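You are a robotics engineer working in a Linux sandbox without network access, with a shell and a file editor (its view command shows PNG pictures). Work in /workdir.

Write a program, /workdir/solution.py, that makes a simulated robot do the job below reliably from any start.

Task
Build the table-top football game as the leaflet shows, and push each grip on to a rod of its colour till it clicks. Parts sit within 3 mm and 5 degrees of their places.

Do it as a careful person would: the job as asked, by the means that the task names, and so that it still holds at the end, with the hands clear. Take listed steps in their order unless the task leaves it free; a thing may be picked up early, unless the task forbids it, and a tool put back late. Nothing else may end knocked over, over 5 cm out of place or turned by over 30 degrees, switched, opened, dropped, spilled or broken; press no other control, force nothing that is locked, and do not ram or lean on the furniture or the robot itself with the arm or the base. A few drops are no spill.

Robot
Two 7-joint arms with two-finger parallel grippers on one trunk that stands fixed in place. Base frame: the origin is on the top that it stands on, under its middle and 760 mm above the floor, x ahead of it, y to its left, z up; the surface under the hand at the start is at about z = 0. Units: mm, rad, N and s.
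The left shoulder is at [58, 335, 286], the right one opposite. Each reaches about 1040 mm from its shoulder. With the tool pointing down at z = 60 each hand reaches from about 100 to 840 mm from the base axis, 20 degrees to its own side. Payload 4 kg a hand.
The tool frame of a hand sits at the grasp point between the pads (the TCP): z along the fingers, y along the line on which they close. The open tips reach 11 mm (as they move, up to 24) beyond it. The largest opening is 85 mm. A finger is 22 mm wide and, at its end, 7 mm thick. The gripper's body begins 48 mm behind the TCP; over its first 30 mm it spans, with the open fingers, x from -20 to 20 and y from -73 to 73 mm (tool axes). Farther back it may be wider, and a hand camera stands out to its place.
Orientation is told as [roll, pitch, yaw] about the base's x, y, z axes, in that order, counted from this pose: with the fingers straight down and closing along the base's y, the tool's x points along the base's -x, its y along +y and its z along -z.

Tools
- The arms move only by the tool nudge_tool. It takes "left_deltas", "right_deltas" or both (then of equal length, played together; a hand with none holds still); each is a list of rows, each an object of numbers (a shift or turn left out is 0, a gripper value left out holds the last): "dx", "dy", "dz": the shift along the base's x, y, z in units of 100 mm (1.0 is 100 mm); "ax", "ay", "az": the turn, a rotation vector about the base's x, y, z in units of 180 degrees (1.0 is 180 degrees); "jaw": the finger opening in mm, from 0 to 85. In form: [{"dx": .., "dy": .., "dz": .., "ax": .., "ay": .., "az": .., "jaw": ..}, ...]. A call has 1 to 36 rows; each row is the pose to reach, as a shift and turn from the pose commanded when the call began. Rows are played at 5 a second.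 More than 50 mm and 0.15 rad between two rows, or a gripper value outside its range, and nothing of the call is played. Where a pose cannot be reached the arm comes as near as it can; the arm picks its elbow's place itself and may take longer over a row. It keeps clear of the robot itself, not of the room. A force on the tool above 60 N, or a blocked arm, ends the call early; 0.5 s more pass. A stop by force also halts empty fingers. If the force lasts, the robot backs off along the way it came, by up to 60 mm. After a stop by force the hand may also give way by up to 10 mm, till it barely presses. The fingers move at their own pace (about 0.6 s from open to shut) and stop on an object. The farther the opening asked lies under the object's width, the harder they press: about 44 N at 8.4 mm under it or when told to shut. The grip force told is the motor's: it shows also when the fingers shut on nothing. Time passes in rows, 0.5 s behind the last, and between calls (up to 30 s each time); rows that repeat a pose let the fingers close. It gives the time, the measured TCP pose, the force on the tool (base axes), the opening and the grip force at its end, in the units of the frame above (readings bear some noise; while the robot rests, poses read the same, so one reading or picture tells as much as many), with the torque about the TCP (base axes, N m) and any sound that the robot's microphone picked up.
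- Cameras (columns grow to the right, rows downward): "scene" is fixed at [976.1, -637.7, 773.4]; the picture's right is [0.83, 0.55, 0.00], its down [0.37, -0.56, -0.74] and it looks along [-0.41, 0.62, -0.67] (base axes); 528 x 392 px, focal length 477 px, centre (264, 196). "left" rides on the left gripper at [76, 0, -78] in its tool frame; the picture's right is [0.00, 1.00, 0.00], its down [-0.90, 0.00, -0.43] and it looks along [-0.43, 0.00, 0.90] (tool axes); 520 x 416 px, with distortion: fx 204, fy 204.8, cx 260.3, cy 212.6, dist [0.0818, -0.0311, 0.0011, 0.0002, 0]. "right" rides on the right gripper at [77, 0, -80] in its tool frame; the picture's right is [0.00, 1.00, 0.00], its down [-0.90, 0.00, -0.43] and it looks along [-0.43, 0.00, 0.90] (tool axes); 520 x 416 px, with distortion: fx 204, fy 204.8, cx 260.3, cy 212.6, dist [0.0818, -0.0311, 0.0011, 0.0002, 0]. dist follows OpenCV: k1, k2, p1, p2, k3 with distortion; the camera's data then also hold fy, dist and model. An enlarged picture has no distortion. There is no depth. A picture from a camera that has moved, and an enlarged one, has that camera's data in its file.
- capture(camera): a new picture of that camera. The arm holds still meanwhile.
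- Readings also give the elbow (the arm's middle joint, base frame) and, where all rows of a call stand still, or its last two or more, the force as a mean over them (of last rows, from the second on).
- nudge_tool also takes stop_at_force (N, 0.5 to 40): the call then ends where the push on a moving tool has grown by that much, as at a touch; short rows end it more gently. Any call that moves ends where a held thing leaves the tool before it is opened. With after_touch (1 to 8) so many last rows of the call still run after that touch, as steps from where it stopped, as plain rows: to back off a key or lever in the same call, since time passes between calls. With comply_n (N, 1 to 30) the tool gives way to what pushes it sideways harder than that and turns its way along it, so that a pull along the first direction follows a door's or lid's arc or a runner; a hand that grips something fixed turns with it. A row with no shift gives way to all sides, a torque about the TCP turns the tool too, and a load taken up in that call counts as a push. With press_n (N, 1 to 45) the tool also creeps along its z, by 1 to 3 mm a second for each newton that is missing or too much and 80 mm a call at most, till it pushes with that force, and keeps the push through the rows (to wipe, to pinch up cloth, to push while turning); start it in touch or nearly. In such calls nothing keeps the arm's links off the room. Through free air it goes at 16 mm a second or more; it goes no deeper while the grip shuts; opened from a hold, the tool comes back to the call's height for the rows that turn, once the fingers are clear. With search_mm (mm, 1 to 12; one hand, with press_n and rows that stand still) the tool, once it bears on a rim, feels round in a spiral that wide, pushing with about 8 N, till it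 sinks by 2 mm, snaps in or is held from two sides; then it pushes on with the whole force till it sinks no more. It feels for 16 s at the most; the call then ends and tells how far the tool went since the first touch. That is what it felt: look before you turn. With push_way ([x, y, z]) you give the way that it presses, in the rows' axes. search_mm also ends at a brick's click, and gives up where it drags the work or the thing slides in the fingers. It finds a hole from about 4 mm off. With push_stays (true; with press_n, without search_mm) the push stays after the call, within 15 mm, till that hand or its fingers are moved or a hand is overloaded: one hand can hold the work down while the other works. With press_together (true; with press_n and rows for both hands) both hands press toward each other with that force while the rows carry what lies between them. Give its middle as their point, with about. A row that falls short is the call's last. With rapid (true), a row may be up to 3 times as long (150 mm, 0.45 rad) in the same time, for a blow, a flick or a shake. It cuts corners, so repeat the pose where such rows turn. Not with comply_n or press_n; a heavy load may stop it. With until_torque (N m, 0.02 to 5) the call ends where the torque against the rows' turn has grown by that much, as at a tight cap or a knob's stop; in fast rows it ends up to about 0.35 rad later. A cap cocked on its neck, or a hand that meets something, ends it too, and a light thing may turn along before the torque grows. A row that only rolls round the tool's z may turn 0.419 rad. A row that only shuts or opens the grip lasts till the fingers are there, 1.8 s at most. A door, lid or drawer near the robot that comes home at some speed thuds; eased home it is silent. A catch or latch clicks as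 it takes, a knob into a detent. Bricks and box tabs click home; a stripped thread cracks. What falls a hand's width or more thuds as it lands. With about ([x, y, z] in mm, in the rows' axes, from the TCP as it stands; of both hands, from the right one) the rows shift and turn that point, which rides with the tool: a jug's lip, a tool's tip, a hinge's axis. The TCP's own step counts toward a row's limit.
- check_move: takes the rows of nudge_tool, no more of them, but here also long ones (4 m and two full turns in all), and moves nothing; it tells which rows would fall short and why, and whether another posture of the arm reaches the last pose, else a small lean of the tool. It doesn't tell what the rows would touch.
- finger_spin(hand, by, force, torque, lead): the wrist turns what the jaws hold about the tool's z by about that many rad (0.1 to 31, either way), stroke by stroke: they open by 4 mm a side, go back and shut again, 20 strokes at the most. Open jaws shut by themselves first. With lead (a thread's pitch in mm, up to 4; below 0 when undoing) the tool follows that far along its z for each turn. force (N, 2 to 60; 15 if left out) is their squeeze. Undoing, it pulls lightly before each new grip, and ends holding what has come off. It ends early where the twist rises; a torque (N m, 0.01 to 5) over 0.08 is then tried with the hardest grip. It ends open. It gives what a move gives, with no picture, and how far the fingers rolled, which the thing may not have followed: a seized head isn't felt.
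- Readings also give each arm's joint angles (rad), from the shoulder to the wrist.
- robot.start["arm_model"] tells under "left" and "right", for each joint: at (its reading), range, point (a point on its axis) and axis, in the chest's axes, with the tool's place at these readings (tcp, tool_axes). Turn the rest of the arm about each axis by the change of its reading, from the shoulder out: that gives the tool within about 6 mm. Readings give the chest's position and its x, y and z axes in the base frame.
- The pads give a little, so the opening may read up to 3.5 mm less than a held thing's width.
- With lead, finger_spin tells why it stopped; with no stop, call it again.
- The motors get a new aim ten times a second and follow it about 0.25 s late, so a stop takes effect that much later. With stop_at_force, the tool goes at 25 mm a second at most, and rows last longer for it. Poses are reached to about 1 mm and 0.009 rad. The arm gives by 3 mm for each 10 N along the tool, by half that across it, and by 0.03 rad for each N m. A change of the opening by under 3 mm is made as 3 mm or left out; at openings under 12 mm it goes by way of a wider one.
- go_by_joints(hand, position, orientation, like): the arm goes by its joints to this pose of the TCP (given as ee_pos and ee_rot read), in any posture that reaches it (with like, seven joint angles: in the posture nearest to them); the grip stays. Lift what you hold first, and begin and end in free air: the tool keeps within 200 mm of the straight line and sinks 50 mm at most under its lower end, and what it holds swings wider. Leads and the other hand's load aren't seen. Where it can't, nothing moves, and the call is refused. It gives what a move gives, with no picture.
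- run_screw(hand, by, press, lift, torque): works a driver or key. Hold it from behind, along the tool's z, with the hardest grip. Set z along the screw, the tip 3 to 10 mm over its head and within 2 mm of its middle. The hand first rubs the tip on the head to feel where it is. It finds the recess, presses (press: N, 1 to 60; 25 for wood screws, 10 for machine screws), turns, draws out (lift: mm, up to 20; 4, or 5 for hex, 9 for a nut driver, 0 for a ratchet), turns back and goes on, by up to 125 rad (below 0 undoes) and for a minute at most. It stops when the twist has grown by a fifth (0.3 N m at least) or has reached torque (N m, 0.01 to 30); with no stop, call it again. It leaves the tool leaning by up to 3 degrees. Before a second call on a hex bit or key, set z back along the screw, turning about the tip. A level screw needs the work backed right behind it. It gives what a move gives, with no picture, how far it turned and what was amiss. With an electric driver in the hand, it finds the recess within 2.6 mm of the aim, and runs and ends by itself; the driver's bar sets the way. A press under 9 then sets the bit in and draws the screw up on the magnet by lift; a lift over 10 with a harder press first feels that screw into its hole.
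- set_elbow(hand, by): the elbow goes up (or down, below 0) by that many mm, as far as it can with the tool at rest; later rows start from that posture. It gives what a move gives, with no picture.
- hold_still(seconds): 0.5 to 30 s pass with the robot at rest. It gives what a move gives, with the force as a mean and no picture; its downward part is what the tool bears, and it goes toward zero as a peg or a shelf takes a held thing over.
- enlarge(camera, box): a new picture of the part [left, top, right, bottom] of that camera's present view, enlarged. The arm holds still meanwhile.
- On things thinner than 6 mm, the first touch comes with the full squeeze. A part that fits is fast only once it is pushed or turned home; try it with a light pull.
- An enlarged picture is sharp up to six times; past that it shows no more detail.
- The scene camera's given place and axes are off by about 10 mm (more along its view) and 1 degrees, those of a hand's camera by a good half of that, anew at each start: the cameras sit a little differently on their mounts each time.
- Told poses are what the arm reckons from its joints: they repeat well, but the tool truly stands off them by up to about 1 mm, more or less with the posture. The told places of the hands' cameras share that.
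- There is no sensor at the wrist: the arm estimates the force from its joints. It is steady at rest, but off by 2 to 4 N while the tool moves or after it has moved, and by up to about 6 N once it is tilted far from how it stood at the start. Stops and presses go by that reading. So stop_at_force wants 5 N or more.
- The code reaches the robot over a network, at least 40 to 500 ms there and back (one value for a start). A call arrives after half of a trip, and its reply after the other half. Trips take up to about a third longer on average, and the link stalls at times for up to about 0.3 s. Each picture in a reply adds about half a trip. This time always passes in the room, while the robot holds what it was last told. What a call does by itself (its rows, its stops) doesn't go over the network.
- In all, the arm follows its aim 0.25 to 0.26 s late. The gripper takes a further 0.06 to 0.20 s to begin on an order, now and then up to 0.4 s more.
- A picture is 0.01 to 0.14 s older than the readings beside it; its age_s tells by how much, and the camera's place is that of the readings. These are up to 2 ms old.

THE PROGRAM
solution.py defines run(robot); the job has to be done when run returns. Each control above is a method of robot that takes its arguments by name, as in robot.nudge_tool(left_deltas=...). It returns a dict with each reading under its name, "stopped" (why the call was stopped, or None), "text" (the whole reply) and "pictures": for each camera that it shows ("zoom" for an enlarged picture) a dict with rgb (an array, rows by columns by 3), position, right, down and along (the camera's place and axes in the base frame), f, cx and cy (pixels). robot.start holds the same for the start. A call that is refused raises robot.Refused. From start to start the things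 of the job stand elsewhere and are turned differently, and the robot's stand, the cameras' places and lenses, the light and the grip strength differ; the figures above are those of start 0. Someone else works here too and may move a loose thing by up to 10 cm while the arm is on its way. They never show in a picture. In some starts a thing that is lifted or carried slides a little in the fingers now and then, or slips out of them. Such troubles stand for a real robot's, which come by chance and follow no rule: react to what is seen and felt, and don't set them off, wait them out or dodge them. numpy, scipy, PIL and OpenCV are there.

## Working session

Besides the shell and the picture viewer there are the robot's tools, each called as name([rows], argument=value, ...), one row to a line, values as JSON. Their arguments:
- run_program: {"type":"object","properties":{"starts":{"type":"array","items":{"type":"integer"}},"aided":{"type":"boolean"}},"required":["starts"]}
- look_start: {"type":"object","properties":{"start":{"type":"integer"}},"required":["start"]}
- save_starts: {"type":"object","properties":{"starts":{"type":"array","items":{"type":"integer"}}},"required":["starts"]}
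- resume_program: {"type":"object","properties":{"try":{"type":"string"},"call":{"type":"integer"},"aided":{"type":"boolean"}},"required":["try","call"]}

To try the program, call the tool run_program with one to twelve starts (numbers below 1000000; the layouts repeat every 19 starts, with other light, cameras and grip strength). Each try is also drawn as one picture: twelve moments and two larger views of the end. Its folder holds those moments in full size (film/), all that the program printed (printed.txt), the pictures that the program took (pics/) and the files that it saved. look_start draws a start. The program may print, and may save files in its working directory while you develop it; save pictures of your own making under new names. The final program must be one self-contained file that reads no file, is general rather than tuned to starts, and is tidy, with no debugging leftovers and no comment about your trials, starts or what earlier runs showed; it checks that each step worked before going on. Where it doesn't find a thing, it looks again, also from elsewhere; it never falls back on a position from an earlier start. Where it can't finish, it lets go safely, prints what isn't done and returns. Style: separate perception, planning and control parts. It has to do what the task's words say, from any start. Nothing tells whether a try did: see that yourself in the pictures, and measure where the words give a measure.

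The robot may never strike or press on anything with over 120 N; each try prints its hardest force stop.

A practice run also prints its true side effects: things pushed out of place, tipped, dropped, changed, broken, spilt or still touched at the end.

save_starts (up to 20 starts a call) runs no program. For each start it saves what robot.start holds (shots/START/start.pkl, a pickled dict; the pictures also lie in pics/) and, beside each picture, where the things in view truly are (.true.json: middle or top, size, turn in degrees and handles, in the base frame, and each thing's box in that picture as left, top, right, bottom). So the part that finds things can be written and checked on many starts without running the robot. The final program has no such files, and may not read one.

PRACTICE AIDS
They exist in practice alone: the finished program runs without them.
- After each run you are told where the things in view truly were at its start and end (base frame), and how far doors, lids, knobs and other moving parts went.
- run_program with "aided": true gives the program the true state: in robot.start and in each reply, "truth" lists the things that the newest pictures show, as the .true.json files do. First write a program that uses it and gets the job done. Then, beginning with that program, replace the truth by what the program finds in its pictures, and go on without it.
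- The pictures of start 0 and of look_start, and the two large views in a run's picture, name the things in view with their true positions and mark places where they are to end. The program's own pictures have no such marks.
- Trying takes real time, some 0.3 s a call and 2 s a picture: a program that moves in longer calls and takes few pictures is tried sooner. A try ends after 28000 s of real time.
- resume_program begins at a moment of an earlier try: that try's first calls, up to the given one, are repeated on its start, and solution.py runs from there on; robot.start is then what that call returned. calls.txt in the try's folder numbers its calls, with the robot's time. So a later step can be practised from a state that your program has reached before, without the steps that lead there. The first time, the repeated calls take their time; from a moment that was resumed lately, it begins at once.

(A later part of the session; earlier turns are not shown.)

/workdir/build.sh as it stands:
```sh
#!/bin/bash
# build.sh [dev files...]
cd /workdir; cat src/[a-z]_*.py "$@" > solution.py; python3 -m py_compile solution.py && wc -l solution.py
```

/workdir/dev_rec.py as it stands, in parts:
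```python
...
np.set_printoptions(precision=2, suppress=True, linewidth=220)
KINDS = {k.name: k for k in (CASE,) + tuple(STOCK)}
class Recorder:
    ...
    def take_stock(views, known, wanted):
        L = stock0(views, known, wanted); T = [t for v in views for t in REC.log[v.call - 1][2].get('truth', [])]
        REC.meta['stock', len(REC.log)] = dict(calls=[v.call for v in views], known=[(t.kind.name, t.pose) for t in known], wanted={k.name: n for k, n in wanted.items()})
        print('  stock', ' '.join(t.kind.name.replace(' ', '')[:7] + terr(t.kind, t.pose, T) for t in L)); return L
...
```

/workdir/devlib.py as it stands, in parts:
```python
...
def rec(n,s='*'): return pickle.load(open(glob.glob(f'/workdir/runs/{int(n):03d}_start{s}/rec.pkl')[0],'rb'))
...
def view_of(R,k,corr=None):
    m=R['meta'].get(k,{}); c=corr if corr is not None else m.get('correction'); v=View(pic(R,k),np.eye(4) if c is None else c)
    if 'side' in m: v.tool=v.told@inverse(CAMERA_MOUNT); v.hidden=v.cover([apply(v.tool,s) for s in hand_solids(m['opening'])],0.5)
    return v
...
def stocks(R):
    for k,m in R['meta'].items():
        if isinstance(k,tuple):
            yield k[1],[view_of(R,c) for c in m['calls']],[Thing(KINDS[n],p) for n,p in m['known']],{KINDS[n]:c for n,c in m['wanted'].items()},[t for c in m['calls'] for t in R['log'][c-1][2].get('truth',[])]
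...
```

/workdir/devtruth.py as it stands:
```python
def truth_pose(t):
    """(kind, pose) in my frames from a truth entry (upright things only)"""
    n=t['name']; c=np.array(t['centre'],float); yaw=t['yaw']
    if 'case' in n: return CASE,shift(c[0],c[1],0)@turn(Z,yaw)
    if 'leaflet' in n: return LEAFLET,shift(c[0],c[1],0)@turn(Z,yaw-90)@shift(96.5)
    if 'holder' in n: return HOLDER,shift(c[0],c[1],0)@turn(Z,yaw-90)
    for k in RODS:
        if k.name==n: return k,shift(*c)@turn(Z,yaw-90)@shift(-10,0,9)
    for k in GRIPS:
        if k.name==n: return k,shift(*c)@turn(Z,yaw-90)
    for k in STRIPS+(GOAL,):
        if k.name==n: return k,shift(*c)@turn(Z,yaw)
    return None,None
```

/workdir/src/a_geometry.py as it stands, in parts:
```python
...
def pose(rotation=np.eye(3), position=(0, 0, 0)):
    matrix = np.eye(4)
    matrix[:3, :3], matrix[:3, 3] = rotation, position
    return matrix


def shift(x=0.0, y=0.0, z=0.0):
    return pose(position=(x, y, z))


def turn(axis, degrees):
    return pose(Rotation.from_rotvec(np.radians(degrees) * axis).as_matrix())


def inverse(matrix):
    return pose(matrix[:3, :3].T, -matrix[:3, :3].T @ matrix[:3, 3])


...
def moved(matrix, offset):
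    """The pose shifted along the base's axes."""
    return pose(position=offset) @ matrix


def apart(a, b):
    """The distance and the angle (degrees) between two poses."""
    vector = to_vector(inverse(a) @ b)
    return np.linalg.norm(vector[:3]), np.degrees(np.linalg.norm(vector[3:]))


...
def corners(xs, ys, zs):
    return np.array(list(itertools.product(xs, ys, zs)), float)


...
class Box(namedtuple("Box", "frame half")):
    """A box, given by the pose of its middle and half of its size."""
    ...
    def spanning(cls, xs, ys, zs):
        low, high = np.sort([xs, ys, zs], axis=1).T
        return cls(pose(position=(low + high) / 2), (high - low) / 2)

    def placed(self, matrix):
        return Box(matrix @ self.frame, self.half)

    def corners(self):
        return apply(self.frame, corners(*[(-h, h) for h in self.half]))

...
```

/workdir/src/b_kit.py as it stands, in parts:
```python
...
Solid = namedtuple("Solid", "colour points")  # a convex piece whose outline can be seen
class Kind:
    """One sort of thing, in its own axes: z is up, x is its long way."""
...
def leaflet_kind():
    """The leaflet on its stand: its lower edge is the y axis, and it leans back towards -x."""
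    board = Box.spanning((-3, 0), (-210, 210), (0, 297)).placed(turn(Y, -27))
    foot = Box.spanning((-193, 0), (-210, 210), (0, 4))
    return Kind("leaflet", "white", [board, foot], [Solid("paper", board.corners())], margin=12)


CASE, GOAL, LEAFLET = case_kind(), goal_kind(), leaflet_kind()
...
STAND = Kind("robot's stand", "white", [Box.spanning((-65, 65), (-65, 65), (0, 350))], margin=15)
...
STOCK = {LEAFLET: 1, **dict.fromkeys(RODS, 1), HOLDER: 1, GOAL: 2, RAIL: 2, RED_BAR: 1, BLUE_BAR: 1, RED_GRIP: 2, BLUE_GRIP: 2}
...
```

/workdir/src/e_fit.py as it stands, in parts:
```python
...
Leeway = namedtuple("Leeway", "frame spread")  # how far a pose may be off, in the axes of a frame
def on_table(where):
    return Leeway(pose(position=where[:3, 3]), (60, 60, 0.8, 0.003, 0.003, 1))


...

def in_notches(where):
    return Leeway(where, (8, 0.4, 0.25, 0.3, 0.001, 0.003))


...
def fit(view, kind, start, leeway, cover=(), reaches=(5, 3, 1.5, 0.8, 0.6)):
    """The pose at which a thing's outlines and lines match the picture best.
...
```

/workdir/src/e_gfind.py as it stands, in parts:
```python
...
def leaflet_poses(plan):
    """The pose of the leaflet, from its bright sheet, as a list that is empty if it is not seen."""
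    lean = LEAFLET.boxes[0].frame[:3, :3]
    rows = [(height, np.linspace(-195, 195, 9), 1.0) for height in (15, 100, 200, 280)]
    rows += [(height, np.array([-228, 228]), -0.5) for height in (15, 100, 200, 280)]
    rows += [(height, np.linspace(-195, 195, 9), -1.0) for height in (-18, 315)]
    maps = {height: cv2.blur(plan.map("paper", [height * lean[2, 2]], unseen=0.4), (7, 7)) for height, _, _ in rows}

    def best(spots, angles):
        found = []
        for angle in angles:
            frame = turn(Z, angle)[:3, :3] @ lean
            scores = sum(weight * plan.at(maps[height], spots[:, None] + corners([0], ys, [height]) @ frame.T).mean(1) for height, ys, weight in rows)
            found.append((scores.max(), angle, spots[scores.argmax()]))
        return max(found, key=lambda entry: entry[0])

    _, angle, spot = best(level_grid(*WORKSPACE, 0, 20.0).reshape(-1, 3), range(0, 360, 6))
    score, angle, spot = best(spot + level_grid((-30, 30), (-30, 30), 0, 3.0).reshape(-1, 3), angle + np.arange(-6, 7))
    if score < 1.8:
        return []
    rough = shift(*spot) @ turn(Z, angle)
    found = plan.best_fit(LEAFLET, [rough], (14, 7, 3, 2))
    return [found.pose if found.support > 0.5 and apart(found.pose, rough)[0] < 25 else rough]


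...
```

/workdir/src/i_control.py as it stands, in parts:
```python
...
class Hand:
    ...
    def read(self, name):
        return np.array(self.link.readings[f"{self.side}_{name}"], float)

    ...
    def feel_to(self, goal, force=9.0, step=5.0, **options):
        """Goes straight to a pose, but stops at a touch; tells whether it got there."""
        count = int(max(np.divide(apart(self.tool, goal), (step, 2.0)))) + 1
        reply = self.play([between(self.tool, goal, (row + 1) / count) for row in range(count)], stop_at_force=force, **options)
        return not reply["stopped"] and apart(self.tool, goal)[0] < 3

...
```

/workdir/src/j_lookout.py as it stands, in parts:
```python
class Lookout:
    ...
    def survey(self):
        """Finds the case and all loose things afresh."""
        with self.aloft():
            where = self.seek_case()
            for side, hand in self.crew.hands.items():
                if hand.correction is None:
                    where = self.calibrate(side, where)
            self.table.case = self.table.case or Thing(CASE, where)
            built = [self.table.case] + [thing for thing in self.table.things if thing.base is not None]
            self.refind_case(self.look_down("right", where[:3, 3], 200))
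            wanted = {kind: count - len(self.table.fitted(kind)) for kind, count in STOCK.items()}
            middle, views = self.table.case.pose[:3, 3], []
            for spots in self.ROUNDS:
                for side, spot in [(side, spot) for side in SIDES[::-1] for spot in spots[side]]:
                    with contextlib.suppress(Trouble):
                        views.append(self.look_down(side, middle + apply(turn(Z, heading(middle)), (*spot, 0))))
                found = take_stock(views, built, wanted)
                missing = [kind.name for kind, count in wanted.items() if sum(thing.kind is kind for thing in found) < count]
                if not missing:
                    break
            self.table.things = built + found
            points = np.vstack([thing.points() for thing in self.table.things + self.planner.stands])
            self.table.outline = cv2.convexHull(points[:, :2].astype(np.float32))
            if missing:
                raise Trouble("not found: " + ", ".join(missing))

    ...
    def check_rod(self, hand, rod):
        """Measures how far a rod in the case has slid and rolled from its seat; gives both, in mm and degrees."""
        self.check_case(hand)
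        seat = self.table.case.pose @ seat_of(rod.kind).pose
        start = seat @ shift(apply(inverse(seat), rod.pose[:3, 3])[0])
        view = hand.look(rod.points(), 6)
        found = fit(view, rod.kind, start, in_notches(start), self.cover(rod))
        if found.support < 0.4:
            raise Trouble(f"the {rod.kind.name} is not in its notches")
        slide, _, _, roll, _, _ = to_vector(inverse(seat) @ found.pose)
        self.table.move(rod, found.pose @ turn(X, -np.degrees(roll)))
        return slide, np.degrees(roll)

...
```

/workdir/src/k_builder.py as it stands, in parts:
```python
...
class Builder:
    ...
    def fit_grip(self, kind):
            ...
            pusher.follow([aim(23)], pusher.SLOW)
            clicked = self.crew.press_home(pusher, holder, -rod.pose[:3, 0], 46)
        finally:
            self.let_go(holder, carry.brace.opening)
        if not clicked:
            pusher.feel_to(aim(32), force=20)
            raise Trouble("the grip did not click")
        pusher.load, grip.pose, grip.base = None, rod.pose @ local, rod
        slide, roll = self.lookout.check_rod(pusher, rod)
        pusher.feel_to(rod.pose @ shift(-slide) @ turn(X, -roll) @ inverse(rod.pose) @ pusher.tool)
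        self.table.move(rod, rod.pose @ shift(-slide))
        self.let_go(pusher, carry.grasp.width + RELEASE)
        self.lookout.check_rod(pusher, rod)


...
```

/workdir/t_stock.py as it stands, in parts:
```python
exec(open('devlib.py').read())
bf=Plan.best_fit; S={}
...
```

View /workdir/v/a.png

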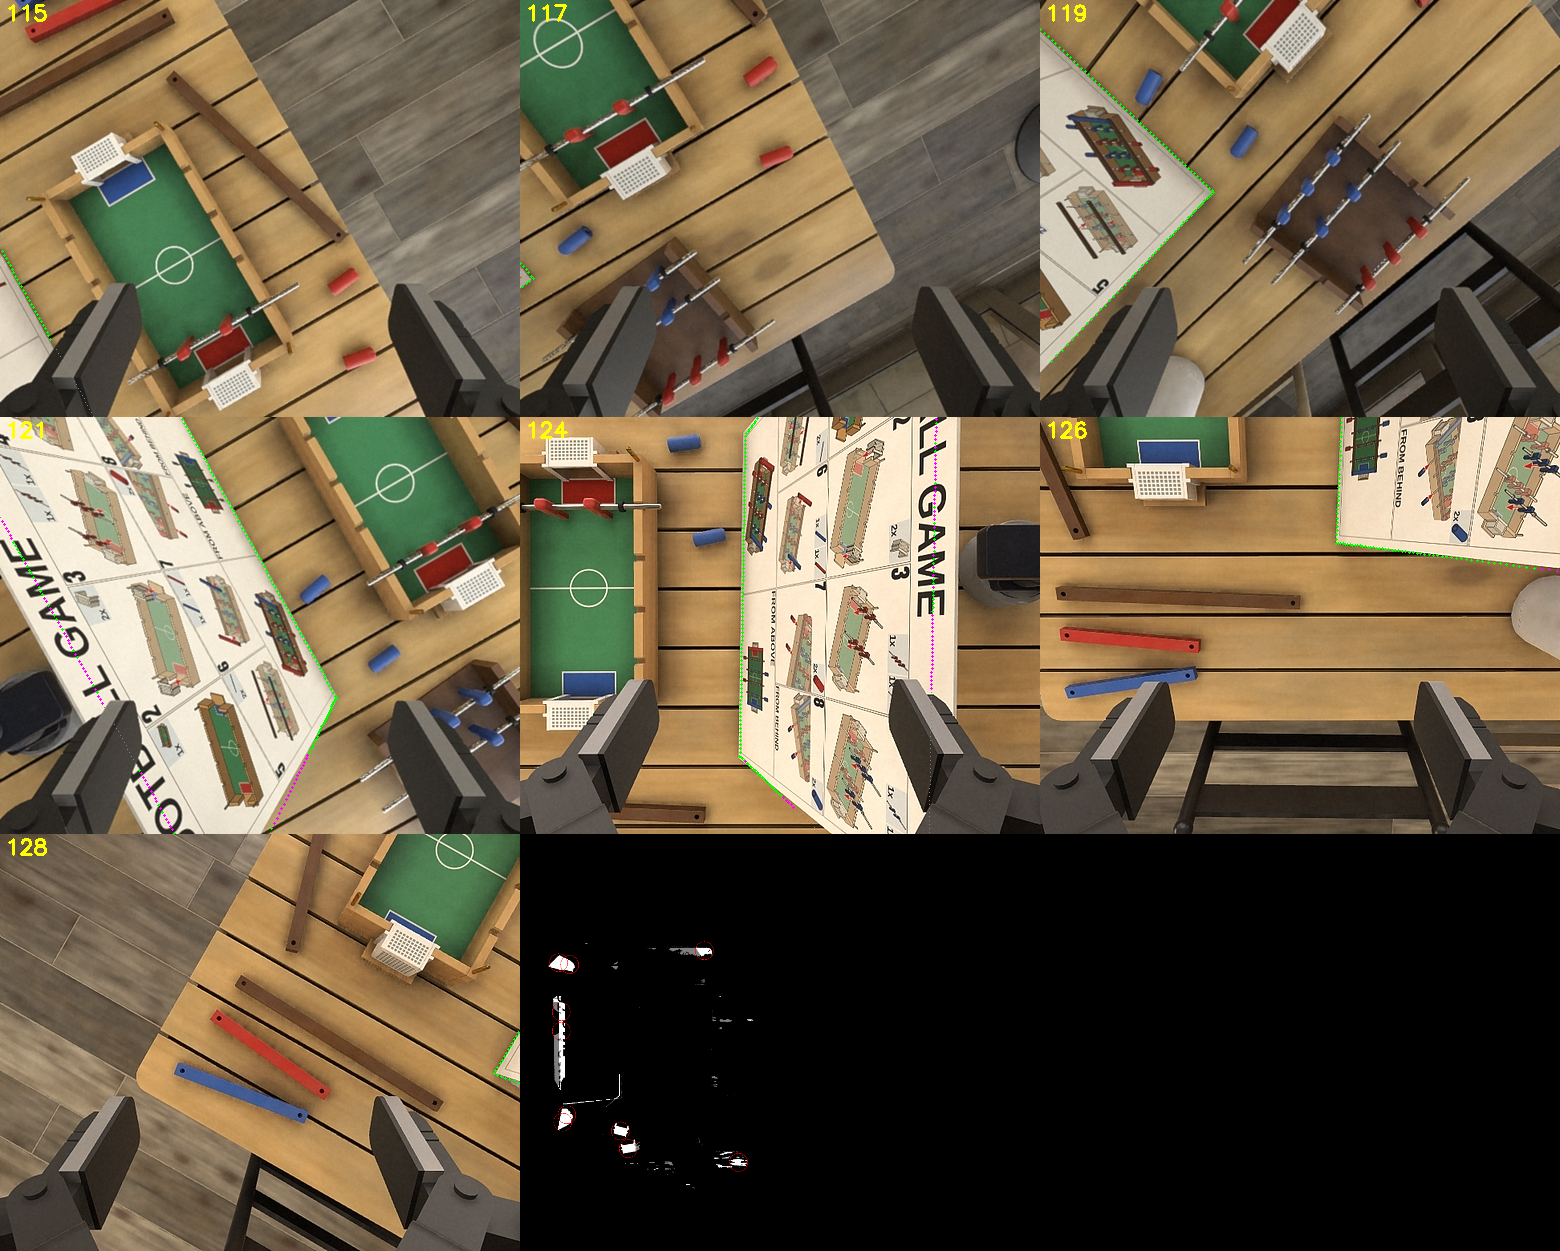

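```bash
cd /workdir; export OMP_NUM_THREADS=1
cat > t_dbg.py <<'E'
exec(open('devlib.py').read())
R=rec(18); S=list(stocks(R))
print([t for t in S[0][4] if 'leaflet' in t['name']][0])
L=[truth_pose(t)[1] for t in S[0][4] if 'leaflet' in t['name']][0]
V=[view_of(R,c) for c in (119,121,124,126)]+S[0][1][2:6]
for lean in (27,29,30,31,32):
  for h in (297,303,309):
    board = Box.spanning((-3, 0), (-210, 210), (0, h)).placed(turn(Y, -lean))
    k=Kind('l','white',[board],[Solid('paper',board.corners())])
    G=[fit(v,k,L,on_table(L),(),(14,7,3,2)) for v in V]
    print(lean,h,np.array([g.support for g in G]),np.round([apart(g.pose,L)[0] for g in G],1), (inverse(L)@G[2].pose)[:3,3])
E
python3 t_dbg.py
```

```text
{'name': 'football game leaflet', 'centre': [235.0, 36.0, 133.0], 'size': [420.0, 193.0, 265.0], 'yaw': 89.0, 'tilt': 0, 'foot_top_z': [0.0, 265.0]}
27 297 [1.   0.57 0.71 0.96 0.78 0.84 0.68 0.97] [1.6 4.  5.6 2.2 1.4 1.3 5.6 2.6] [ 3.26 -3.15 -3.24]
27 303 [1.   0.86 0.52 0.95 0.77 0.85 0.52 0.96] [1.6 6.1 7.6 2.2 1.4 1.3 6.9 2.5] [-5.98  4.04  2.51]
27 309 [1.   0.84 0.93 0.96 0.78 0.85 0.93 0.96] [1.6 4.8 4.  2.2 1.4 1.3 3.9 2.5] [ 1.76 -1.4   3.3 ]
29 297 [1.   0.76 0.88 0.96 0.96 0.88 0.86 0.96] [1.6 7.  6.6 1.6 2.  0.9 6.8 2. ] [-0.89  3.06  5.79]
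29 303 [1.   0.99 0.99 0.96 0.96 0.86 0.99 0.96] [1.6 2.8 3.6 1.6 2.  0.9 3.5 2. ] [2.01 0.59 2.91]
29 309 [1.   0.9  0.95 0.96 0.96 0.87 0.94 0.97] [1.6 2.1 2.8 1.7 1.9 0.8 2.7 2. ] [ 2.73  0.28 -0.72]
30 297 [1.   0.95 0.97 0.96 0.97 0.88 0.97 0.97] [1.6 5.7 5.3 1.4 2.5 1.6 5.3 1.7] [1.41 2.33 4.5 ]
30 303 [1.   0.99 0.96 0.96 0.97 0.86 0.96 0.97] [1.6 1.9 3.2 1.4 2.5 1.6 3.1 1.8] [2.42 1.94 0.77]
30 309 [1.   0.99 0.96 0.96 0.97 0.88 0.96 0.97] [1.6 4.1 4.7 1.4 2.6 1.6 4.7 1.7] [ 3.22  1.79 -2.89]
31 297 [1.   0.88 0.95 0.97 0.97 0.98 0.96 0.96] [1.6 4.9 4.8 1.3 3.1 2.4 4.7 1.6] [2.04 3.56 2.44]
31 303 [1.   1.   0.99 0.96 0.97 0.98 0.99 0.96] [1.6 3.2 4.7 1.2 3.1 2.4 4.6 1.6] [ 2.83  3.39 -1.47]
31 309 [1.   0.99 0.97 0.96 0.99 0.97 0.98 0.96] [1.6 6.  7.1 1.2 3.1 2.4 7.2 1.6] [ 4.25  2.9  -4.93]
32 297 [1.   0.86 0.93 0.96 0.97 0.96 0.94 0.97] [1.6 5.2 5.1 1.1 3.9 2.6 4.9 1.5] [2.49 4.46 0.47]
32 303 [1.   0.95 0.97 0.96 0.97 0.96 0.98 0.97] [1.6 5.6 7.1 1.  4.  2.7 6.8 1.4] [ 3.33  5.02 -3.7 ]
32 309 [1.   0.57 0.65 0.97 0.99 0.95 0.65 0.96] [1.6 7.9 9.5 1.  4.  2.6 9.5 1.4] [ 8.42  0.94 -4.27]
```

```bash
cd /workdir; export OMP_NUM_THREADS=1
cat > ed.py <<'E'
def sub(p,a,b):
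    p=p if '.' in p else __import__('glob').glob('/workdir/src/%s*.py'%p)[0]
    s=open(p).read(); assert s.count(a)==1,(p,s.count(a),a); open(p,'w').write(s.replace(a,b))
def cut(p,a,z,b):
    p=p if '.' in p else __import__('glob').glob('/workdir/src/%s*.py'%p)[0]
    s=open(p).read(); i=s.index(a); j=s.index(z,i) if z else len(s); open(p,'w').write(s[:i]+b+s[j:])
E
python3 - <<'E'
from ed import *
sub('b_kit',"(0, 297)).placed(turn(Y, -27))","(0, 305)).placed(turn(Y, -30))")
sub('e_gfind',"for height in (-18, 315)","for height in (-18, 323)")
sub('j_look',"take_stock(views, built, wanted)","take_stock(views, built + self.planner.stands, wanted)")
sub('e_fit',"return Leeway(where, (8, 0.4, 0.25, 0.3, 0.001, 0.003))","return Leeway(where, (8, 0.4, 0.25, roll, 0.001, 0.003))")
sub('e_fit',"def in_notches(where):","def in_notches(where, roll):")
sub('j_look',"in_notches(start)","in_notches(start, 0.3 if apart(hand.tool, rod.pose)[0] > 150 else 0.02)")
sub('k_build','''        slide, roll = self.lookout.check_rod(pusher, rod)
        pusher.feel_to(rod.pose @ shift(-slide) @ turn(X, -roll) @ inverse(rod.pose) @ pusher.tool)
''','''        slide, _ = self.lookout.check_rod(pusher, rod)
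        pusher.feel_to(moved(pusher.tool, -slide * rod.pose[:3, 0]))
''')
s=open('devlib.py').read().replace("KINDS = {k.name: k for k in (CASE,) + tuple(STOCK)}","KINDS = {k.name: k for k in (CASE,STAND) + tuple(STOCK)}"); open('devlib.py','w').write(s)
E
./build.sh devtruth.py dev_rec.py
```

```text
1872 solution.py
```

run_program(starts=[1,2,3,5], aided=true)

```text
start 1: the program ran to its end; ended at 531 s after 212 calls; force stops 0; side effects: none; picture: runs/019_start1/film.png
truly, at the start (base frame, mm): football game case middle [475.0, 25.0, 41.0], turned 90.0 degrees; red defence rod middle [468.0, -305.0, 34.0], turned 91.0 degrees; blue attack rod middle [446.0, -215.0, 34.0], turned -89.0 degrees; red attack rod middle [468.0, -350.0, 34.0], turned 91.0 degrees; blue defence rod middle [447.0, -260.0, 34.0], turned -89.0 degrees; goal middle [369.0, 360.0, 21.0], turned 93.0 degrees; side rail middle [460.0, 253.0, 6.0], turned -177.0 degrees; red end bar middle [634.0, 90.0, 6.0], turned -107.0 degrees; goal middle [259.0, 367.0, 21.0], turned 66.0 degrees; side rail middle [508.0, 304.0, 6.0], turned -177.0 degrees; blue end bar middle [568.0, 365.0, 6.0], turned -168.0 degrees; red grip middle [644.0, -64.0, 8.0], turned 98.0 degrees; blue grip middle [344.0, -80.0, 8.0], turned -77.0 degrees; red grip middle [647.0, -198.0, 8.0], turned 117.0 degrees; blue grip middle [338.0, -119.0, 8.0], turned -87.0 degrees; rod holder middle [457.0, -282.0, 23.0], turned 91.0 degrees
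truly, at the end (base frame, mm): football game case middle [473.0, 29.0, 41.0], turned 90.0 degrees; red defence rod middle [468.0, -305.0, 34.0], turned 91.0 degrees; blue attack rod middle [446.0, -215.0, 34.0], turned -89.0 degrees; red attack rod middle [468.0, -350.0, 34.0], turned 91.0 degrees; blue defence rod middle [447.0, -260.0, 34.0], turned -89.0 degrees; goal middle [474.0, -124.0, 33.0], turned -90.0 degrees; side rail middle [460.0, 253.0, 6.0], turned -177.0 degrees; red end bar middle [634.0, 90.0, 6.0], turned -107.0 degrees; goal middle [259.0, 367.0, 21.0], turned 66.0 degrees; side rail middle [508.0, 304.0, 6.0], turned -177.0 degrees; blue end bar middle [568.0, 365.0, 6.0], turned -168.0 degrees; red grip middle [644.0, -64.0, 8.0], turned 98.0 degrees; blue grip middle [344.0, -80.0, 8.0], turned -77.0 degrees; red grip middle [647.0, -198.0, 8.0], turned 117.0 degrees; blue grip middle [338.0, -119.0, 8.0], turned -87.0 degrees
t cost 0.6 lean 12 open +14 width 55.3 to [474. 180.  32.]
  168 check_load   goal             s0.73 v0.75 d[-0.4  0.3  1.2  0.  -0.1  0.6] err(2.0 2.3 0.5|-0.4 tilt 1)
  168 check_load   goal             s0.66 v0.67 d[-0.3  0.5  1.5  0.5 11.2  0.6] err(2.1 2.4 0.9|-0.2 tilt 1)
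  169 check_case   case             s0.00 v0.00 d[0. 0. 0. 0. 0. 0.] err(1.7 0.4 -0.0|0.1)
While fitting the goal: the case is not where it was.
  171 check_load   goal             s0.74 v0.75 d[ 0.  0. -0. -0. -0.  0.] err(0.7 2.3 0.4|0.5)
  171 check_load   goal             s0.74 v0.75 d[ 0.  0. -0. -0. -0.  0.] err(0.7 2.3 0.4|0.5)
  lower True [ 0.83 -0.54  0.57] [0.3 0.8 0.9]
  180 refind_case  case             s1.00 v1.00 d[ 0.7 -0.5 -0.2 -0.   0.1  0.1] err(1.7 0.5 -0.2|0.1)
  stock leaflet(-0.8 -0.8 -0.5|-0.3) reddefe(-0.7 1.5 0.0|0.1) redatta(-0.3 1.3 -0.0|0.0) bluedef(0.5 -1.3 0.0|-0.0) blueatt(0.6 -1.4 0.0|-0.1) rodhold(-0.3 1.6 0.0|0.0) goal(1.5 0.2 -0.2|0.5) siderai(-0.2 -2.2 0.0|-0.1) siderai(-0.7 -1.8 -0.1|0.5) redendb(-2.3 -1.6 -0.3|-0.1) blueend(-0.5 -1.9 -0.2|-0.0) redgrip(0.1 1.7 -0.1|-0.4) redgrip(-0.7 2.6 0.0|-1.8) bluegri(-0.0 -1.5 -0.0|-179.6) bluegri(-0.1 -2.0 -0.1|-177.5)
  198 check_loose  goal             s0.98 v1.00 d[-0.8  1.9 -0.3 -0.1 -0.3 -0.5] err(0.7 2.1 -0.5|0.0)
  198 check_loose  goal             s0.69 v1.00 d[ 0.7 -1.9 -0.3  0.   0.1 -0.5] err(0.8 2.1 -0.5|-180.0)
  took right cost 0.6 lean 12 open +14 width 55.3 to [474. 180.  32.]
  203 check_load   goal             s0.73 v0.75 d[ 0.8  0.5  0.  -0.1 -0.3 -0.4] err(2.0 2.3 0.6|-0.3 tilt 1)
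  203 check_load   goal             s0.53 v0.67 d[ 1.   0.6  0.4  0.3 11.  -0.4] err(2.2 2.4 0.9|-0.2 tilt 1)
  204 check_case   case             s0.00 v0.00 d[0. 0. 0. 0. 0. 0.] err(-2.3 -1.5 -0.2|0.1)
While fitting the goal: the case is not where it was.
  206 check_load   goal             s0.73 v0.75 d[-0.  0. -0. -0. -0.  0.] err(0.4 2.5 0.0|0.2)
  206 check_load   goal             s0.73 v0.75 d[-0.  0. -0. -0. -0.  0.] err(0.4 2.5 0.0|0.2)
  lower True [ 0.46 -0.31  0.49] [0.3 0.3 0.6]
Not done: fitting the goal; fitting the red defence rod; fitting the red attack rod; fitting the blue attack rod; fitting the blue defence rod; fitting the side rail; fitting the side rail; fitting the blue end bar; fitting the red end bar; pushing a grip on to the red defence rod; pushing a grip on to the red attack rod; pushing a grip on to the blue defence rod; pushing a grip on to the blue attack rod.
calls 212 cpu 89

start 2: the program ran to its end; ended at 963 s after 425 calls; force stops 0; side effects: none; picture: runs/019_start2/film.png
truly, at the start (base frame, mm): football game case middle [525.0, 25.0, 41.0], turned 90.0 degrees; red defence rod middle [440.0, -345.0, 34.0], turned 96.0 degrees; blue attack rod middle [410.0, -258.0, 34.0], turned -84.0 degrees; red attack rod middle [444.0, -390.0, 34.0], turned 96.0 degrees; blue defence rod middle [415.0, -303.0, 34.0], turned -84.0 degrees; goal middle [336.0, 386.0, 21.0], turned 77.0 degrees; side rail middle [552.0, 237.0, 6.0], turned -177.0 degrees; red end bar middle [608.0, 367.0, 6.0], turned -174.0 degrees; goal middle [450.0, 413.0, 21.0], turned 105.0 degrees; side rail middle [407.0, 312.0, 6.0], turned -177.0 degrees; blue end bar middle [604.0, 439.0, 6.0], turned 174.0 degrees; red grip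 middle [704.0, -89.0, 8.0], turned 89.0 degrees; blue grip middle [373.0, -160.0, 8.0], turned -91.0 degrees; red grip middle [679.0, -161.0, 8.0], turned 103.0 degrees; blue grip middle [401.0, -61.0, 8.0], turned -122.0 degrees; rod holder middle [427.0, -324.0, 23.0], turned 96.0 degrees
truly, at the end (base frame, mm): football game case middle [525.0, 25.0, 41.0], turned 90.0 degrees; red defence rod middle [534.0, -65.0, 40.0], turned 90.0 degrees; blue attack rod middle [515.0, -5.0, 40.0], turned -90.0 degrees; red attack rod middle [535.0, 55.0, 40.0], turned 90.0 degrees; blue defence rod middle [515.0, 115.0, 40.0], turned -90.0 degrees; goal middle [525.0, 177.0, 33.0], turned 90.0 degrees; side rail middle [606.0, 25.0, 60.0], turned 90.0 degrees; red end bar middle [525.0, -118.0, 72.0], turned 180.0 degrees; goal middle [525.0, -128.0, 33.0], turned -90.0 degrees; side rail middle [445.0, 25.0, 60.0], turned 90.0 degrees; blue end bar middle [526.0, 168.0, 72.0], turned 180.0 degrees; red grip middle [707.0, -90.0, 8.0], turned 90.0 degrees; blue grip middle [373.0, -160.0, 8.0], turned -91.0 degrees; red grip middle [679.0, -161.0, 8.0], turned 103.0 degrees; blue grip middle [375.0, -76.0, 8.0], turned 180.0 degrees
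 1. ] err(0.7 0.1 -0.1|-0.0)
  stock leaflet(1.1 3.8 -0.8|0.4) rodhold(0.6 1.9 0.0|0.0) redgrip(-0.4 0.3 -0.1|-0.6) redgrip(-0.3 0.9 -0.2|-0.1) bluegri(-0.9 -0.4 -0.1|-180.0) bluegri(1.3 1.0 -0.0|-0.8)
  358 check_loose  red grip         s0.99 v1.00 d[-0.2  0.3 -0.1 -0.  -0.   0.3] err(-0.6 1.2 -0.2|0.2)
  358 check_loose  red grip         s0.77 v1.00 d[ 1.2 -0.2 -0.5  0.  -0.   0.2] err(-1.5 1.2 -0.6|-179.9)
  took right cost 0.3 lean 0 open +14 width 15.5 to [651. -64.  49.]
  365 check_case   case             s1.00 v0.59 d[ 0.1 -0.3  0.1  0.   0.1 -0. ] err(0.7 -0.1 0.0|-0.1)
  366 check_rod    red defence rod  s0.74 v0.68 d[-0.5 -0.4 -0.   0.1  0.   0.1] err(0.3 0.5 0.3|0.0)
  369 check_case   case             s0.00 v0.00 d[0. 0. 0. 0. 0. 0.] err(0.7 -0.1 0.0|-0.1)
While pushing a grip on to the red defence rod: the case is not where it was.
  374 check_load   red grip         s1.00 v0.48 d[-0.1  0.3 -0.1 -0.  -0.1 -0.2] err(-0.5 1.0 0.2|0.0)
  374 check_load   red grip         s1.00 v0.48 d[-0.1  0.3 -0.1 -0.  -0.2 -0.2] err(-0.5 1.0 0.2|0.0)
  lower True [ 0.81 -0.51  0.58] [-0.3 -0.6  5.7]
  384 refind_case  case             s0.98 v0.88 d[-0.5 -0.7  0.   0.   0.1 -1. ] err(0.5 0.3 0.0|-0.0)
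  stock leaflet(0.9 3.9 -0.8|0.4) rodhold(0.4 1.7 -0.0|0.0) redgrip(-0.9 0.3 -0.1|-0.4) redgrip(-0.7 0.6 -0.2|0.2) bluegri(-0.6 -0.1 -0.1|-179.6) bluegri(1.5 0.8 -0.0|-0.3)
  402 check_loose  red grip         s0.99 v1.00 d[-0.2  0.7 -0.3  0.   0.  -0. ] err(-1.0 1.3 -0.4|0.2)
  402 check_loose  red grip         s0.79 v1.00 d[ 1.1 -0.7 -0.7 -0.  -0.  -0.1] err(-1.8 1.2 -0.9|-179.8)
  took right cost 0.3 lean 0 open +14 width 15.5 to [650. -65.  49.]
  409 check_case   case             s1.00 v0.61 d[ 0.2 -0.3 -0.2  0.1  0.  -0. ] err(0.7 0.0 -0.2|-0.0)
  410 check_rod    red defence rod  s0.74 v0.69 d[-0.  -0.5 -0.  -0.   0.   0. ] err(0.2 0.4 0.1|-0.0)
  413 check_case   case             s0.00 v0.00 d[0. 0. 0. 0. 0. 0.] err(0.7 0.0 -0.2|-0.0)
While pushing a grip on to the red defence rod: the case is not where it was.
  418 check_load   red grip         s1.00 v0.48 d[-0.3  0.2  0.1 -0.  -0.2 -0.2] err(-1.0 1.3 -0.2|-0.1)
  418 check_load   red grip         s1.00 v0.48 d[-0.4  0.3  0.1 -0.  -0.1 -0.2] err(-1.0 1.3 -0.2|-0.1)
  lower True [ 0.66 -1.61  0.57] [0.1 0.1 3.2]
Not done: pushing a grip on to the red defence rod; pushing a grip on to the red attack rod; pushing a grip on to the blue defence rod; pushing a grip on to the blue attack rod.
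calls 425 cpu 131

start 3: the program ran to its end; ended at 1364 s after 522 calls; force stops 0; side effects: none; picture: runs/019_start3/film.png
truly, at the start (base frame, mm): football game case middle [475.0, -25.0, 41.0], turned 90.0 degrees; red defence rod middle [504.0, -353.0, 34.0], turned 96.0 degrees; blue attack rod middle [475.0, -266.0, 34.0], turned -84.0 degrees; red attack rod middle [508.0, -398.0, 34.0], turned 96.0 degrees; blue defence rod middle [479.0, -310.0, 34.0], turned -84.0 degrees; goal middle [348.0, 327.0, 21.0], turned 87.0 degrees; side rail middle [503.0, 186.0, 6.0], turned -178.0 degrees; red end bar middle [547.0, 320.0, 6.0], turned 176.0 degrees; goal middle [338.0, 405.0, 21.0], turned 86.0 degrees; side rail middle [389.0, 270.0, 6.0], turned -178.0 degrees; blue end bar middle [565.0, 399.0, 6.0], turned -174.0 degrees; red grip middle [596.0, -77.0, 8.0], turned 60.0 degrees; blue grip middle [324.0, -133.0, 8.0], turned -69.0 degrees; red grip middle [645.0, -239.0, 8.0], turned 54.0 degrees; blue grip middle [327.0, -170.0, 8.0], turned -90.0 degrees; rod holder middle [492.0, -332.0, 23.0], turned 96.0 degrees
truly, at the end (base frame, mm): football game case middle [475.0, -25.0, 41.0], turned 90.0 degrees; red defence rod middle [484.0, -115.0, 40.0], turned 90.0 degrees; blue attack rod middle [465.0, -55.0, 40.0], turned -90.0 degrees; red attack rod middle [485.0, 5.0, 40.0], turned 90.0 degrees; blue defence rod middle [465.0, 65.0, 40.0], turned -90.0 degrees; goal middle [475.0, 128.0, 33.0], turned 90.0 degrees; side rail middle [395.0, -25.0, 60.0], turned 90.0 degrees; red end bar middle [475.0, -168.0, 72.0], turned 180.0 degrees; goal middle [475.0, -178.0, 33.0], turned -90.0 degrees; side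 rail middle [555.0, -25.0, 60.0], turned 90.0 degrees; blue end bar middle [475.0, 118.0, 72.0], turned -180.0 degrees; red grip middle [624.0, -51.0, 8.0], turned -180.0 degrees; blue grip middle [324.0, -133.0, 8.0], turned -69.0 degrees; red grip middle [646.0, -240.0, 8.0], turned 53.0 degrees; blue grip middle [327.0, -170.0, 8.0], turned -90.0 degrees
p         s0.96 v1.00 d[-1.8  0.7  0.4 -0.   0.  -0.4] err(0.5 0.8 0.0|-0.6)
  449 check_loose  red grip         s0.80 v1.00 d[ 3.1 -0.7  0.6  0.  -0.  -0.5] err(-0.8 0.8 0.1|179.3)
  took right cost 0.1 lean 0 open +14 width 15.6 to [ 602. -116.   49.]
  458 check_case   case             s1.00 v0.62 d[-0.8  0.8  0.4 -0.1  0.2 -0.1] err(-1.0 -0.5 0.4|-0.1)
  459 check_rod    red defence rod  s0.70 v0.70 d[-0.7 -0.8 -0.  -0.1  0.  -0. ] err(0.2 -1.6 0.8|-0.1)
  462 check_case   case             s0.00 v0.00 d[0. 0. 0. 0. 0. 0.] err(-1.0 -0.5 0.4|-0.1)
While pushing a grip on to the red defence rod: the case is not where it was.
  467 check_load   red grip         s1.00 v0.49 d[-0.5  0.3  0.2  0.  -0.1 -0.1] err(-0.6 0.8 -0.4|-0.4)
  467 check_load   red grip         s1.00 v0.49 d[-0.6  0.3  0.3 -0.   0.1 -0.1] err(-0.7 0.8 -0.3|-0.4)
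  lower True [-1.25  0.59 -0.16] [0.7 1.2 2.4]
  477 refind_case  case             s1.00 v0.74 d[ 0.6 -0.1  0.2  0.   0.1  0. ] err(-0.4 -1.1 0.2|0.0)
  stock leaflet(2.0 -2.4 -1.1|0.0) rodhold(1.2 -0.3 -0.3|-0.3) redgrip(-0.4 -1.9 -0.1|-0.2) redgrip(0.5 0.4 0.0|-178.8) bluegri(-1.7 1.4 -0.1|179.7) bluegri(-2.5 0.8 -0.0|-178.9)
  495 check_loose  red grip         s0.89 v1.00 d[-0.7  0.1 -0.1  0.  -0.  -0.8] err(1.2 0.3 -0.0|-179.5)
  495 check_loose  red grip         s1.00 v1.00 d[ 1.6 -0.1 -0.5 -0.   0.  -0.9] err(2.1 0.3 -0.4|0.3)
  497 check_loose  red grip         s0.96 v1.00 d[-1.3  0.1 -0.1  0.  -0.  -0.1] err(0.8 0.4 -0.5|0.3)
  497 check_loose  red grip         s0.81 v1.00 d[ 2.2 -0.1 -0.5 -0.   0.  -0.1] err(-0.1 0.4 -0.9|-179.8)
  took right cost 0.1 lean 0 open +14 width 15.6 to [ 602. -116.   49.]
  506 check_case   case             s1.00 v0.50 d[-0.8  0.5 -0.3  0.1  0.1 -0.1] err(-1.2 -0.6 -0.1|-0.1)
  507 check_rod    red defence rod  s0.77 v0.69 d[ 0.1 -0.7  0.  -0.2 -0.  -0.1] err(0.5 -1.7 0.3|-0.2)
  510 check_case   case             s0.00 v0.00 d[0. 0. 0. 0. 0. 0.] err(-1.2 -0.6 -0.1|-0.1)
While pushing a grip on to the red defence rod: the case is not where it was.
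  515 check_load   red grip         s1.00 v0.50 d[-0.9  0.3  0.1  0.  -0.  -0.1] err(0.0 1.2 0.6|-0.6)
  515 check_load   red grip         s1.00 v0.50 d[-1.   0.3  0.4  0.   0.5 -0.1] err(-0.1 1.3 0.9|-0.6)
  lower True [-0.66  0.93  0.46] [-0.2 -0.1  5.4]
Not done: pushing a grip on to the red defence rod; pushing a grip on to the red attack rod; pushing a grip on to the blue defence rod; pushing a grip on to the blue attack rod.
calls 522 cpu 216

start 5: the program ran to its end; ended at 443 s after 189 calls; force stops 0; side effects: kicker red attack grip is still touched; picture: runs/019_start5/film.png
truly, at the start (base frame, mm): football game case middle [524.0, 11.0, 41.0], turned 178.0 degrees; red defence rod middle [489.0, -331.0, 34.0], turned 74.0 degrees; blue attack rod middle [494.0, -239.0, 34.0], turned -106.0 degrees; red attack rod middle [476.0, -375.0, 34.0], turned 74.0 degrees; blue defence rod middle [482.0, -283.0, 34.0], turned -106.0 degrees; goal middle [454.0, 360.0, 21.0], turned 111.0 degrees; side rail middle [549.0, 220.0, 6.0], turned -164.0 degrees; red end bar middle [617.0, 359.0, 6.0], turned 173.0 degrees; goal middle [320.0, 397.0, 21.0], turned 87.0 degrees; side rail middle [525.0, 305.0, 6.0], turned -179.0 degrees; blue end bar middle [606.0, 421.0, 6.0], turned 174.0 degrees; red grip middle [635.0, -121.0, 8.0], turned 109.0 degrees; blue grip middle [409.0, -158.0, 8.0], turned -102.0 degrees; red grip middle [672.0, -200.0, 8.0], turned 125.0 degrees; blue grip middle [429.0, -106.0, 8.0], turned -87.0 degrees; rod holder middle [485.0, -307.0, 23.0], turned 74.0 degrees
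truly, at the end (base frame, mm): football game case middle [524.0, 12.0, 41.0], turned 178.0 degrees; red defence rod middle [614.0, 19.0, 40.0], turned 178.0 degrees; blue attack rod middle [553.0, 1.0, 40.0], turned -2.0 degrees; red attack rod middle [494.0, 23.0, 40.0], turned 178.0 degrees; blue defence rod middle [433.0, 5.0, 40.0], turned -2.0 degrees; goal middle [676.0, 6.0, 33.0], turned -2.0 degrees; side rail middle [526.0, 92.0, 60.0], turned 178.0 degrees; red end bar middle [667.0, 7.0, 72.0], turned 88.0 degrees; goal middle [371.0, 17.0, 33.0], turned 178.0 degrees; side rail middle [521.0, -68.0, 60.0], turned 178.0 degrees; blue end bar middle [381.0, 17.0, 72.0], turned 88.0 degrees; red grip middle [635.0, -121.0, 8.0], turned 109.0 degrees; blue grip middle [409.0, -158.0, 8.0], turned -102.0 degrees; red grip middle [620.0, 168.0, 50.0], turned 178.0 degrees; blue grip middle [429.0, -106.0, 8.0], turned -87.0 degrees; football game leaflet middle [227.0, 35.0, 133.0], turned 91.0 degrees
de rail        s0.87 v0.88 d[-0.3  0.5 -0.3 -0.   0.  -0.1] err(-0.2 -1.9 -0.4|0.1)
== fitting the blue end bar call 153 t 357
  155 check_loose  blue end bar     s0.93 v1.00 d[-0.9  0.2  0.2 -0.   0.  -0. ] err(-0.5 -1.9 0.1|0.1)
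  took left cost 0.1 lean 0 open +14 width 16.1 to [381.  18.  72.]
  160 check_load   blue end bar     s0.97 v0.81 d[ 0.3 -0.5 -0.2  0.1  0.3  0.3] err(0.6 -0.7 -0.3|0.3)
  160 check_load   blue end bar     s0.97 v0.81 d[ 0.3 -0.5 -0.2  0.   0.3  0.3] err(0.6 -0.7 -0.3|0.3)
  161 check_case   case             s1.00 v0.33 d[ 0.1  0.6  0.3  0.  -0.1 -0.1] err(-0.1 -0.8 0.3|0.0)
  lower True [ 0.06 -0.72 -0.8 ] [-1.4 -0.2  0.8]
  167 check_fitted blue end bar     s0.93 v0.84 d[-0.  -0.4  0.1 -0.   0.  -0.2] err(0.6 -0.8 0.7|-0.2)
== fitting the red end bar call 167 t 382
  169 check_loose  red end bar      s0.94 v1.00 d[-0.6 -0.2  0.  -0.   0.   0. ] err(0.5 -1.5 -0.0|0.4)
  took left cost 0.7 lean 12 open +14 width 16.1 to [667.   8.  72.]
  174 check_load   red end bar      s0.90 v0.64 d[ 0.5 -0.4 -0.6  0.1 -0.3 -0. ] err(0.8 -0.3 -1.6|0.2)
  174 check_load   red end bar      s0.90 v0.65 d[ 0.3 -0.5 -1.8 -0.   0.1 -0.1] err(0.7 -0.3 -2.8|0.2)
  175 check_case   case             s1.00 v0.52 d[ 0.   0.1  0.2 -0.1  0.2  0. ] err(-0.0 -0.6 0.5|0.1)
  lower True [ 0.24 -0.24 -1.52] [-0.2 -0.1  2.5]
  181 check_fitted red end bar      s0.90 v0.86 d[ 0.5 -0.  -1.1  0.   0.  -0.1] err(1.2 0.1 -0.5|-0.1)
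== pushing a grip on to the red defence rod call 181 t 406
  184 check_loose  red grip         s0.96 v1.00 d[-0.7  0.4  0.  -0.   0.  -0. ] err(-0.8 1.6 -0.0|-0.4)
  184 check_loose  red grip         s0.78 v1.00 d[ 2.7 -0.3 -0.2 -0.  -0.  -0.6] err(-2.8 1.5 -0.3|179.0)
  took right cost 3.0 lean 12 open +14 width 15.5 to [618. 136.  50.]
While pushing a grip on to the red defence rod: the left hand has no clear way to [ 547. -114.  136.].
While pushing a grip on to the red defence rod: the right hand has no clear way to [ 671. -199.   73.].
While pushing a grip on to the red defence rod: the right hand has no clear way to [ 671. -199.   73.].
While pushing a grip on to the red defence rod: the right hand has no clear way to [ 671. -199.   73.].
While pushing a grip on to the red defence rod: the right hand has no clear way to [ 671. -199.   73.].
Not done: pushing a grip on to the red defence rod; pushing a grip on to the red attack rod; pushing a grip on to the blue defence rod; pushing a grip on to the blue attack rod.
calls 189 cpu 55
```

```bash
cd /workdir; for s in 1 2 3 5; do echo "#### $s"; grep -E "While|\[[0-9]+ |REFUSED|lower False|mount|MISSING" runs/019_start$s/printed.txt | cut -c1-150 | uniq -c; done; sed -n 5,28p runs/019_start1/printed.txt | cut -c1-130
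```

```text
#### 1
      1   mount [-3.32 -6.87 -0.04  3.22 -8.72 -4.42] miss 1.0 (1.6 -0.7 0.1|-0.0)
      1   mount [-0.96  2.92 -7.77 -7.03 -4.01 -4.16] miss 1.0 (1.7 0.8 -0.0|0.1)
      5 While fitting the goal: the case is not where it was.
#### 2
      1   mount [ 3.44  5.62 -3.17 -2.49 -0.61 -1.85] miss 1.6 (0.7 0.1 0.0|0.0)
      1   mount [ 6.03 -1.03  9.25 -3.28  3.45  6.66] miss 2.0 (1.0 0.3 -0.1|0.0)
      1 While fitting the goal: the fingers did not get hold of the goal.
      5 While pushing a grip on to the red defence rod: the case is not where it was.
#### 3
      1   mount [1.22 0.25 1.98 1.69 0.19 5.8 ] miss 1.5 (-1.5 -0.2 -0.0|-0.0)
      1   mount [  5.33   1.01   1.61  -3.81 -10.56   0.79] miss 2.1 (-0.4 -1.2 -0.1|0.0)
      3 While fitting the goal: the case is not where it was.
      1    [151 nudge_tool] stopped in row 5 (left hand): the force on the tool changed by as much as was asked; the commanded pose now lies on the row's line
      3 While pushing a grip on to the red defence rod: the case is not where it was.
      1    [439] REFUSED go_by_joints it found no way there; nothing moved
      2 While pushing a grip on to the red defence rod: the case is not where it was.
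#### 5
      1   mount [  5.26  -1.9   -3.35 -11.39   3.89   3.96] miss 1.2 (0.2 -2.2 0.0|0.1)
      1   mount [ 3.86 -4.32  0.46 -2.9   9.73  0.27] miss 1.1 (1.1 -1.0 -0.0|0.0)
      1 While pushing a grip on to the red defence rod: the left hand has no clear way to [ 547. -114.  136.].
      4 While pushing a grip on to the red defence rod: the right hand has no clear way to [ 671. -199.   73.].
  stock leaflet(-2.1 0.1 -1.0|-0.3) reddefe(-0.5 1.0 0.0|-0.0) redatta(0.0 1.3 0.0|0.2) bluedef(0.5 -1.1 -0.0|0.2) blueatt(0.2 -1.
== fitting the goal call 39 t 95
   41 check_loose  goal             s0.92 v1.00 d[ 0.2  0.7 -0.  -0.  -0.3 -0.4] err(1.9 0.3 -0.3|-0.4)
   41 check_loose  goal             s0.67 v1.00 d[ 0.  -0.7 -0.5  0.   0.2 -0.4] err(1.7 0.3 -0.7|179.6)
  took left cost 0.7 lean 0 open +14 width 54.7 to [ 475. -126.   33.]
   48 check_load   goal             s0.81 v0.73 d[ 0.   0.4  0.3  0.2 -0.2 -0.1] err(-1.2 0.6 0.8|0.3)
   48 check_load   goal             s0.81 v0.73 d[ 0.   0.4  0.3  0.2 -0.2 -0.1] err(-1.2 0.6 0.8|0.3)
   49 check_case   case             s1.00 v0.28 d[-0.5 -0.8  0.5 -0.  -0.  -0.1] err(1.1 -0.6 0.5|0.1)
  lower True [ 0.09 -0.71 -0.88] [-0.9 -1.2  2.7]
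   55 check_fitted goal             s0.76 v0.95 d[-0.5  0.4 -0.6  0.  -0.2 -0. ] err(-1.7 0.2 -0.3|0.0)
== fitting the goal call 55 t 147
   58 check_loose  goal             s0.98 v1.00 d[-1.   1.8 -0.4 -0.  -0.3  0.1] err(0.6 2.5 -0.6|0.3)
   58 check_loose  goal             s0.68 v1.00 d[ 0.9 -1.8 -0.4  0.   0.1  0.1] err(0.7 2.6 -0.6|-179.7)
  took right cost 0.6 lean 12 open +14 width 55.3 to [475. 179.  33.]
   63 check_load   goal             s0.73 v0.74 d[ 0.3  0.5  0.1 -0.2 -0.3 -0.4] err(1.7 1.4 0.2|0.6 tilt 1)
   63 check_load   goal             s0.46 v0.67 d[ 0.6  0.5  0.5 -0.1 11.1 -0.5] err(2.0 1.4 0.6|0.5 tilt 1)
   64 check_case   case             s0.00 v0.00 d[0. 0. 0. 0. 0. 0.] err(1.1 -0.6 0.5|0.1)
While fitting the goal: the case is not where it was.
   66 check_load   goal             s0.74 v0.75 d[-0.  0. -0. -0. -0.  0.] err(0.7 2.4 0.8|0.5)
   66 check_load   goal             s0.74 v0.75 d[-0.  0. -0. -0. -0.  0.] err(0.7 2.4 0.8|0.5)
  lower True [ 1.72 -0.35  0.64] [0.  0.2 2.5]
   75 refind_case  case             s1.00 v1.00 d[ 0.7 -0.2 -0.2 -0.   0.2  0.1] err(1.7 0.8 -0.2|0.1)
  stock leaflet(-0.7 -0.7 -0.5|-0.3) reddefe(-0.6 1.5 0.0|0.1) redatta(0.0 1.3 -0.0|0.2) bluedef(0.6 -1.1 -0.0|-0.1) blueatt(0.5 -
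   93 check_loose  goal             s0.98 v1.00 d[-1.   2.  -0.4 -0.1 -0.3 -0.2] err(1.2 2.3 -0.6|0.5)
```

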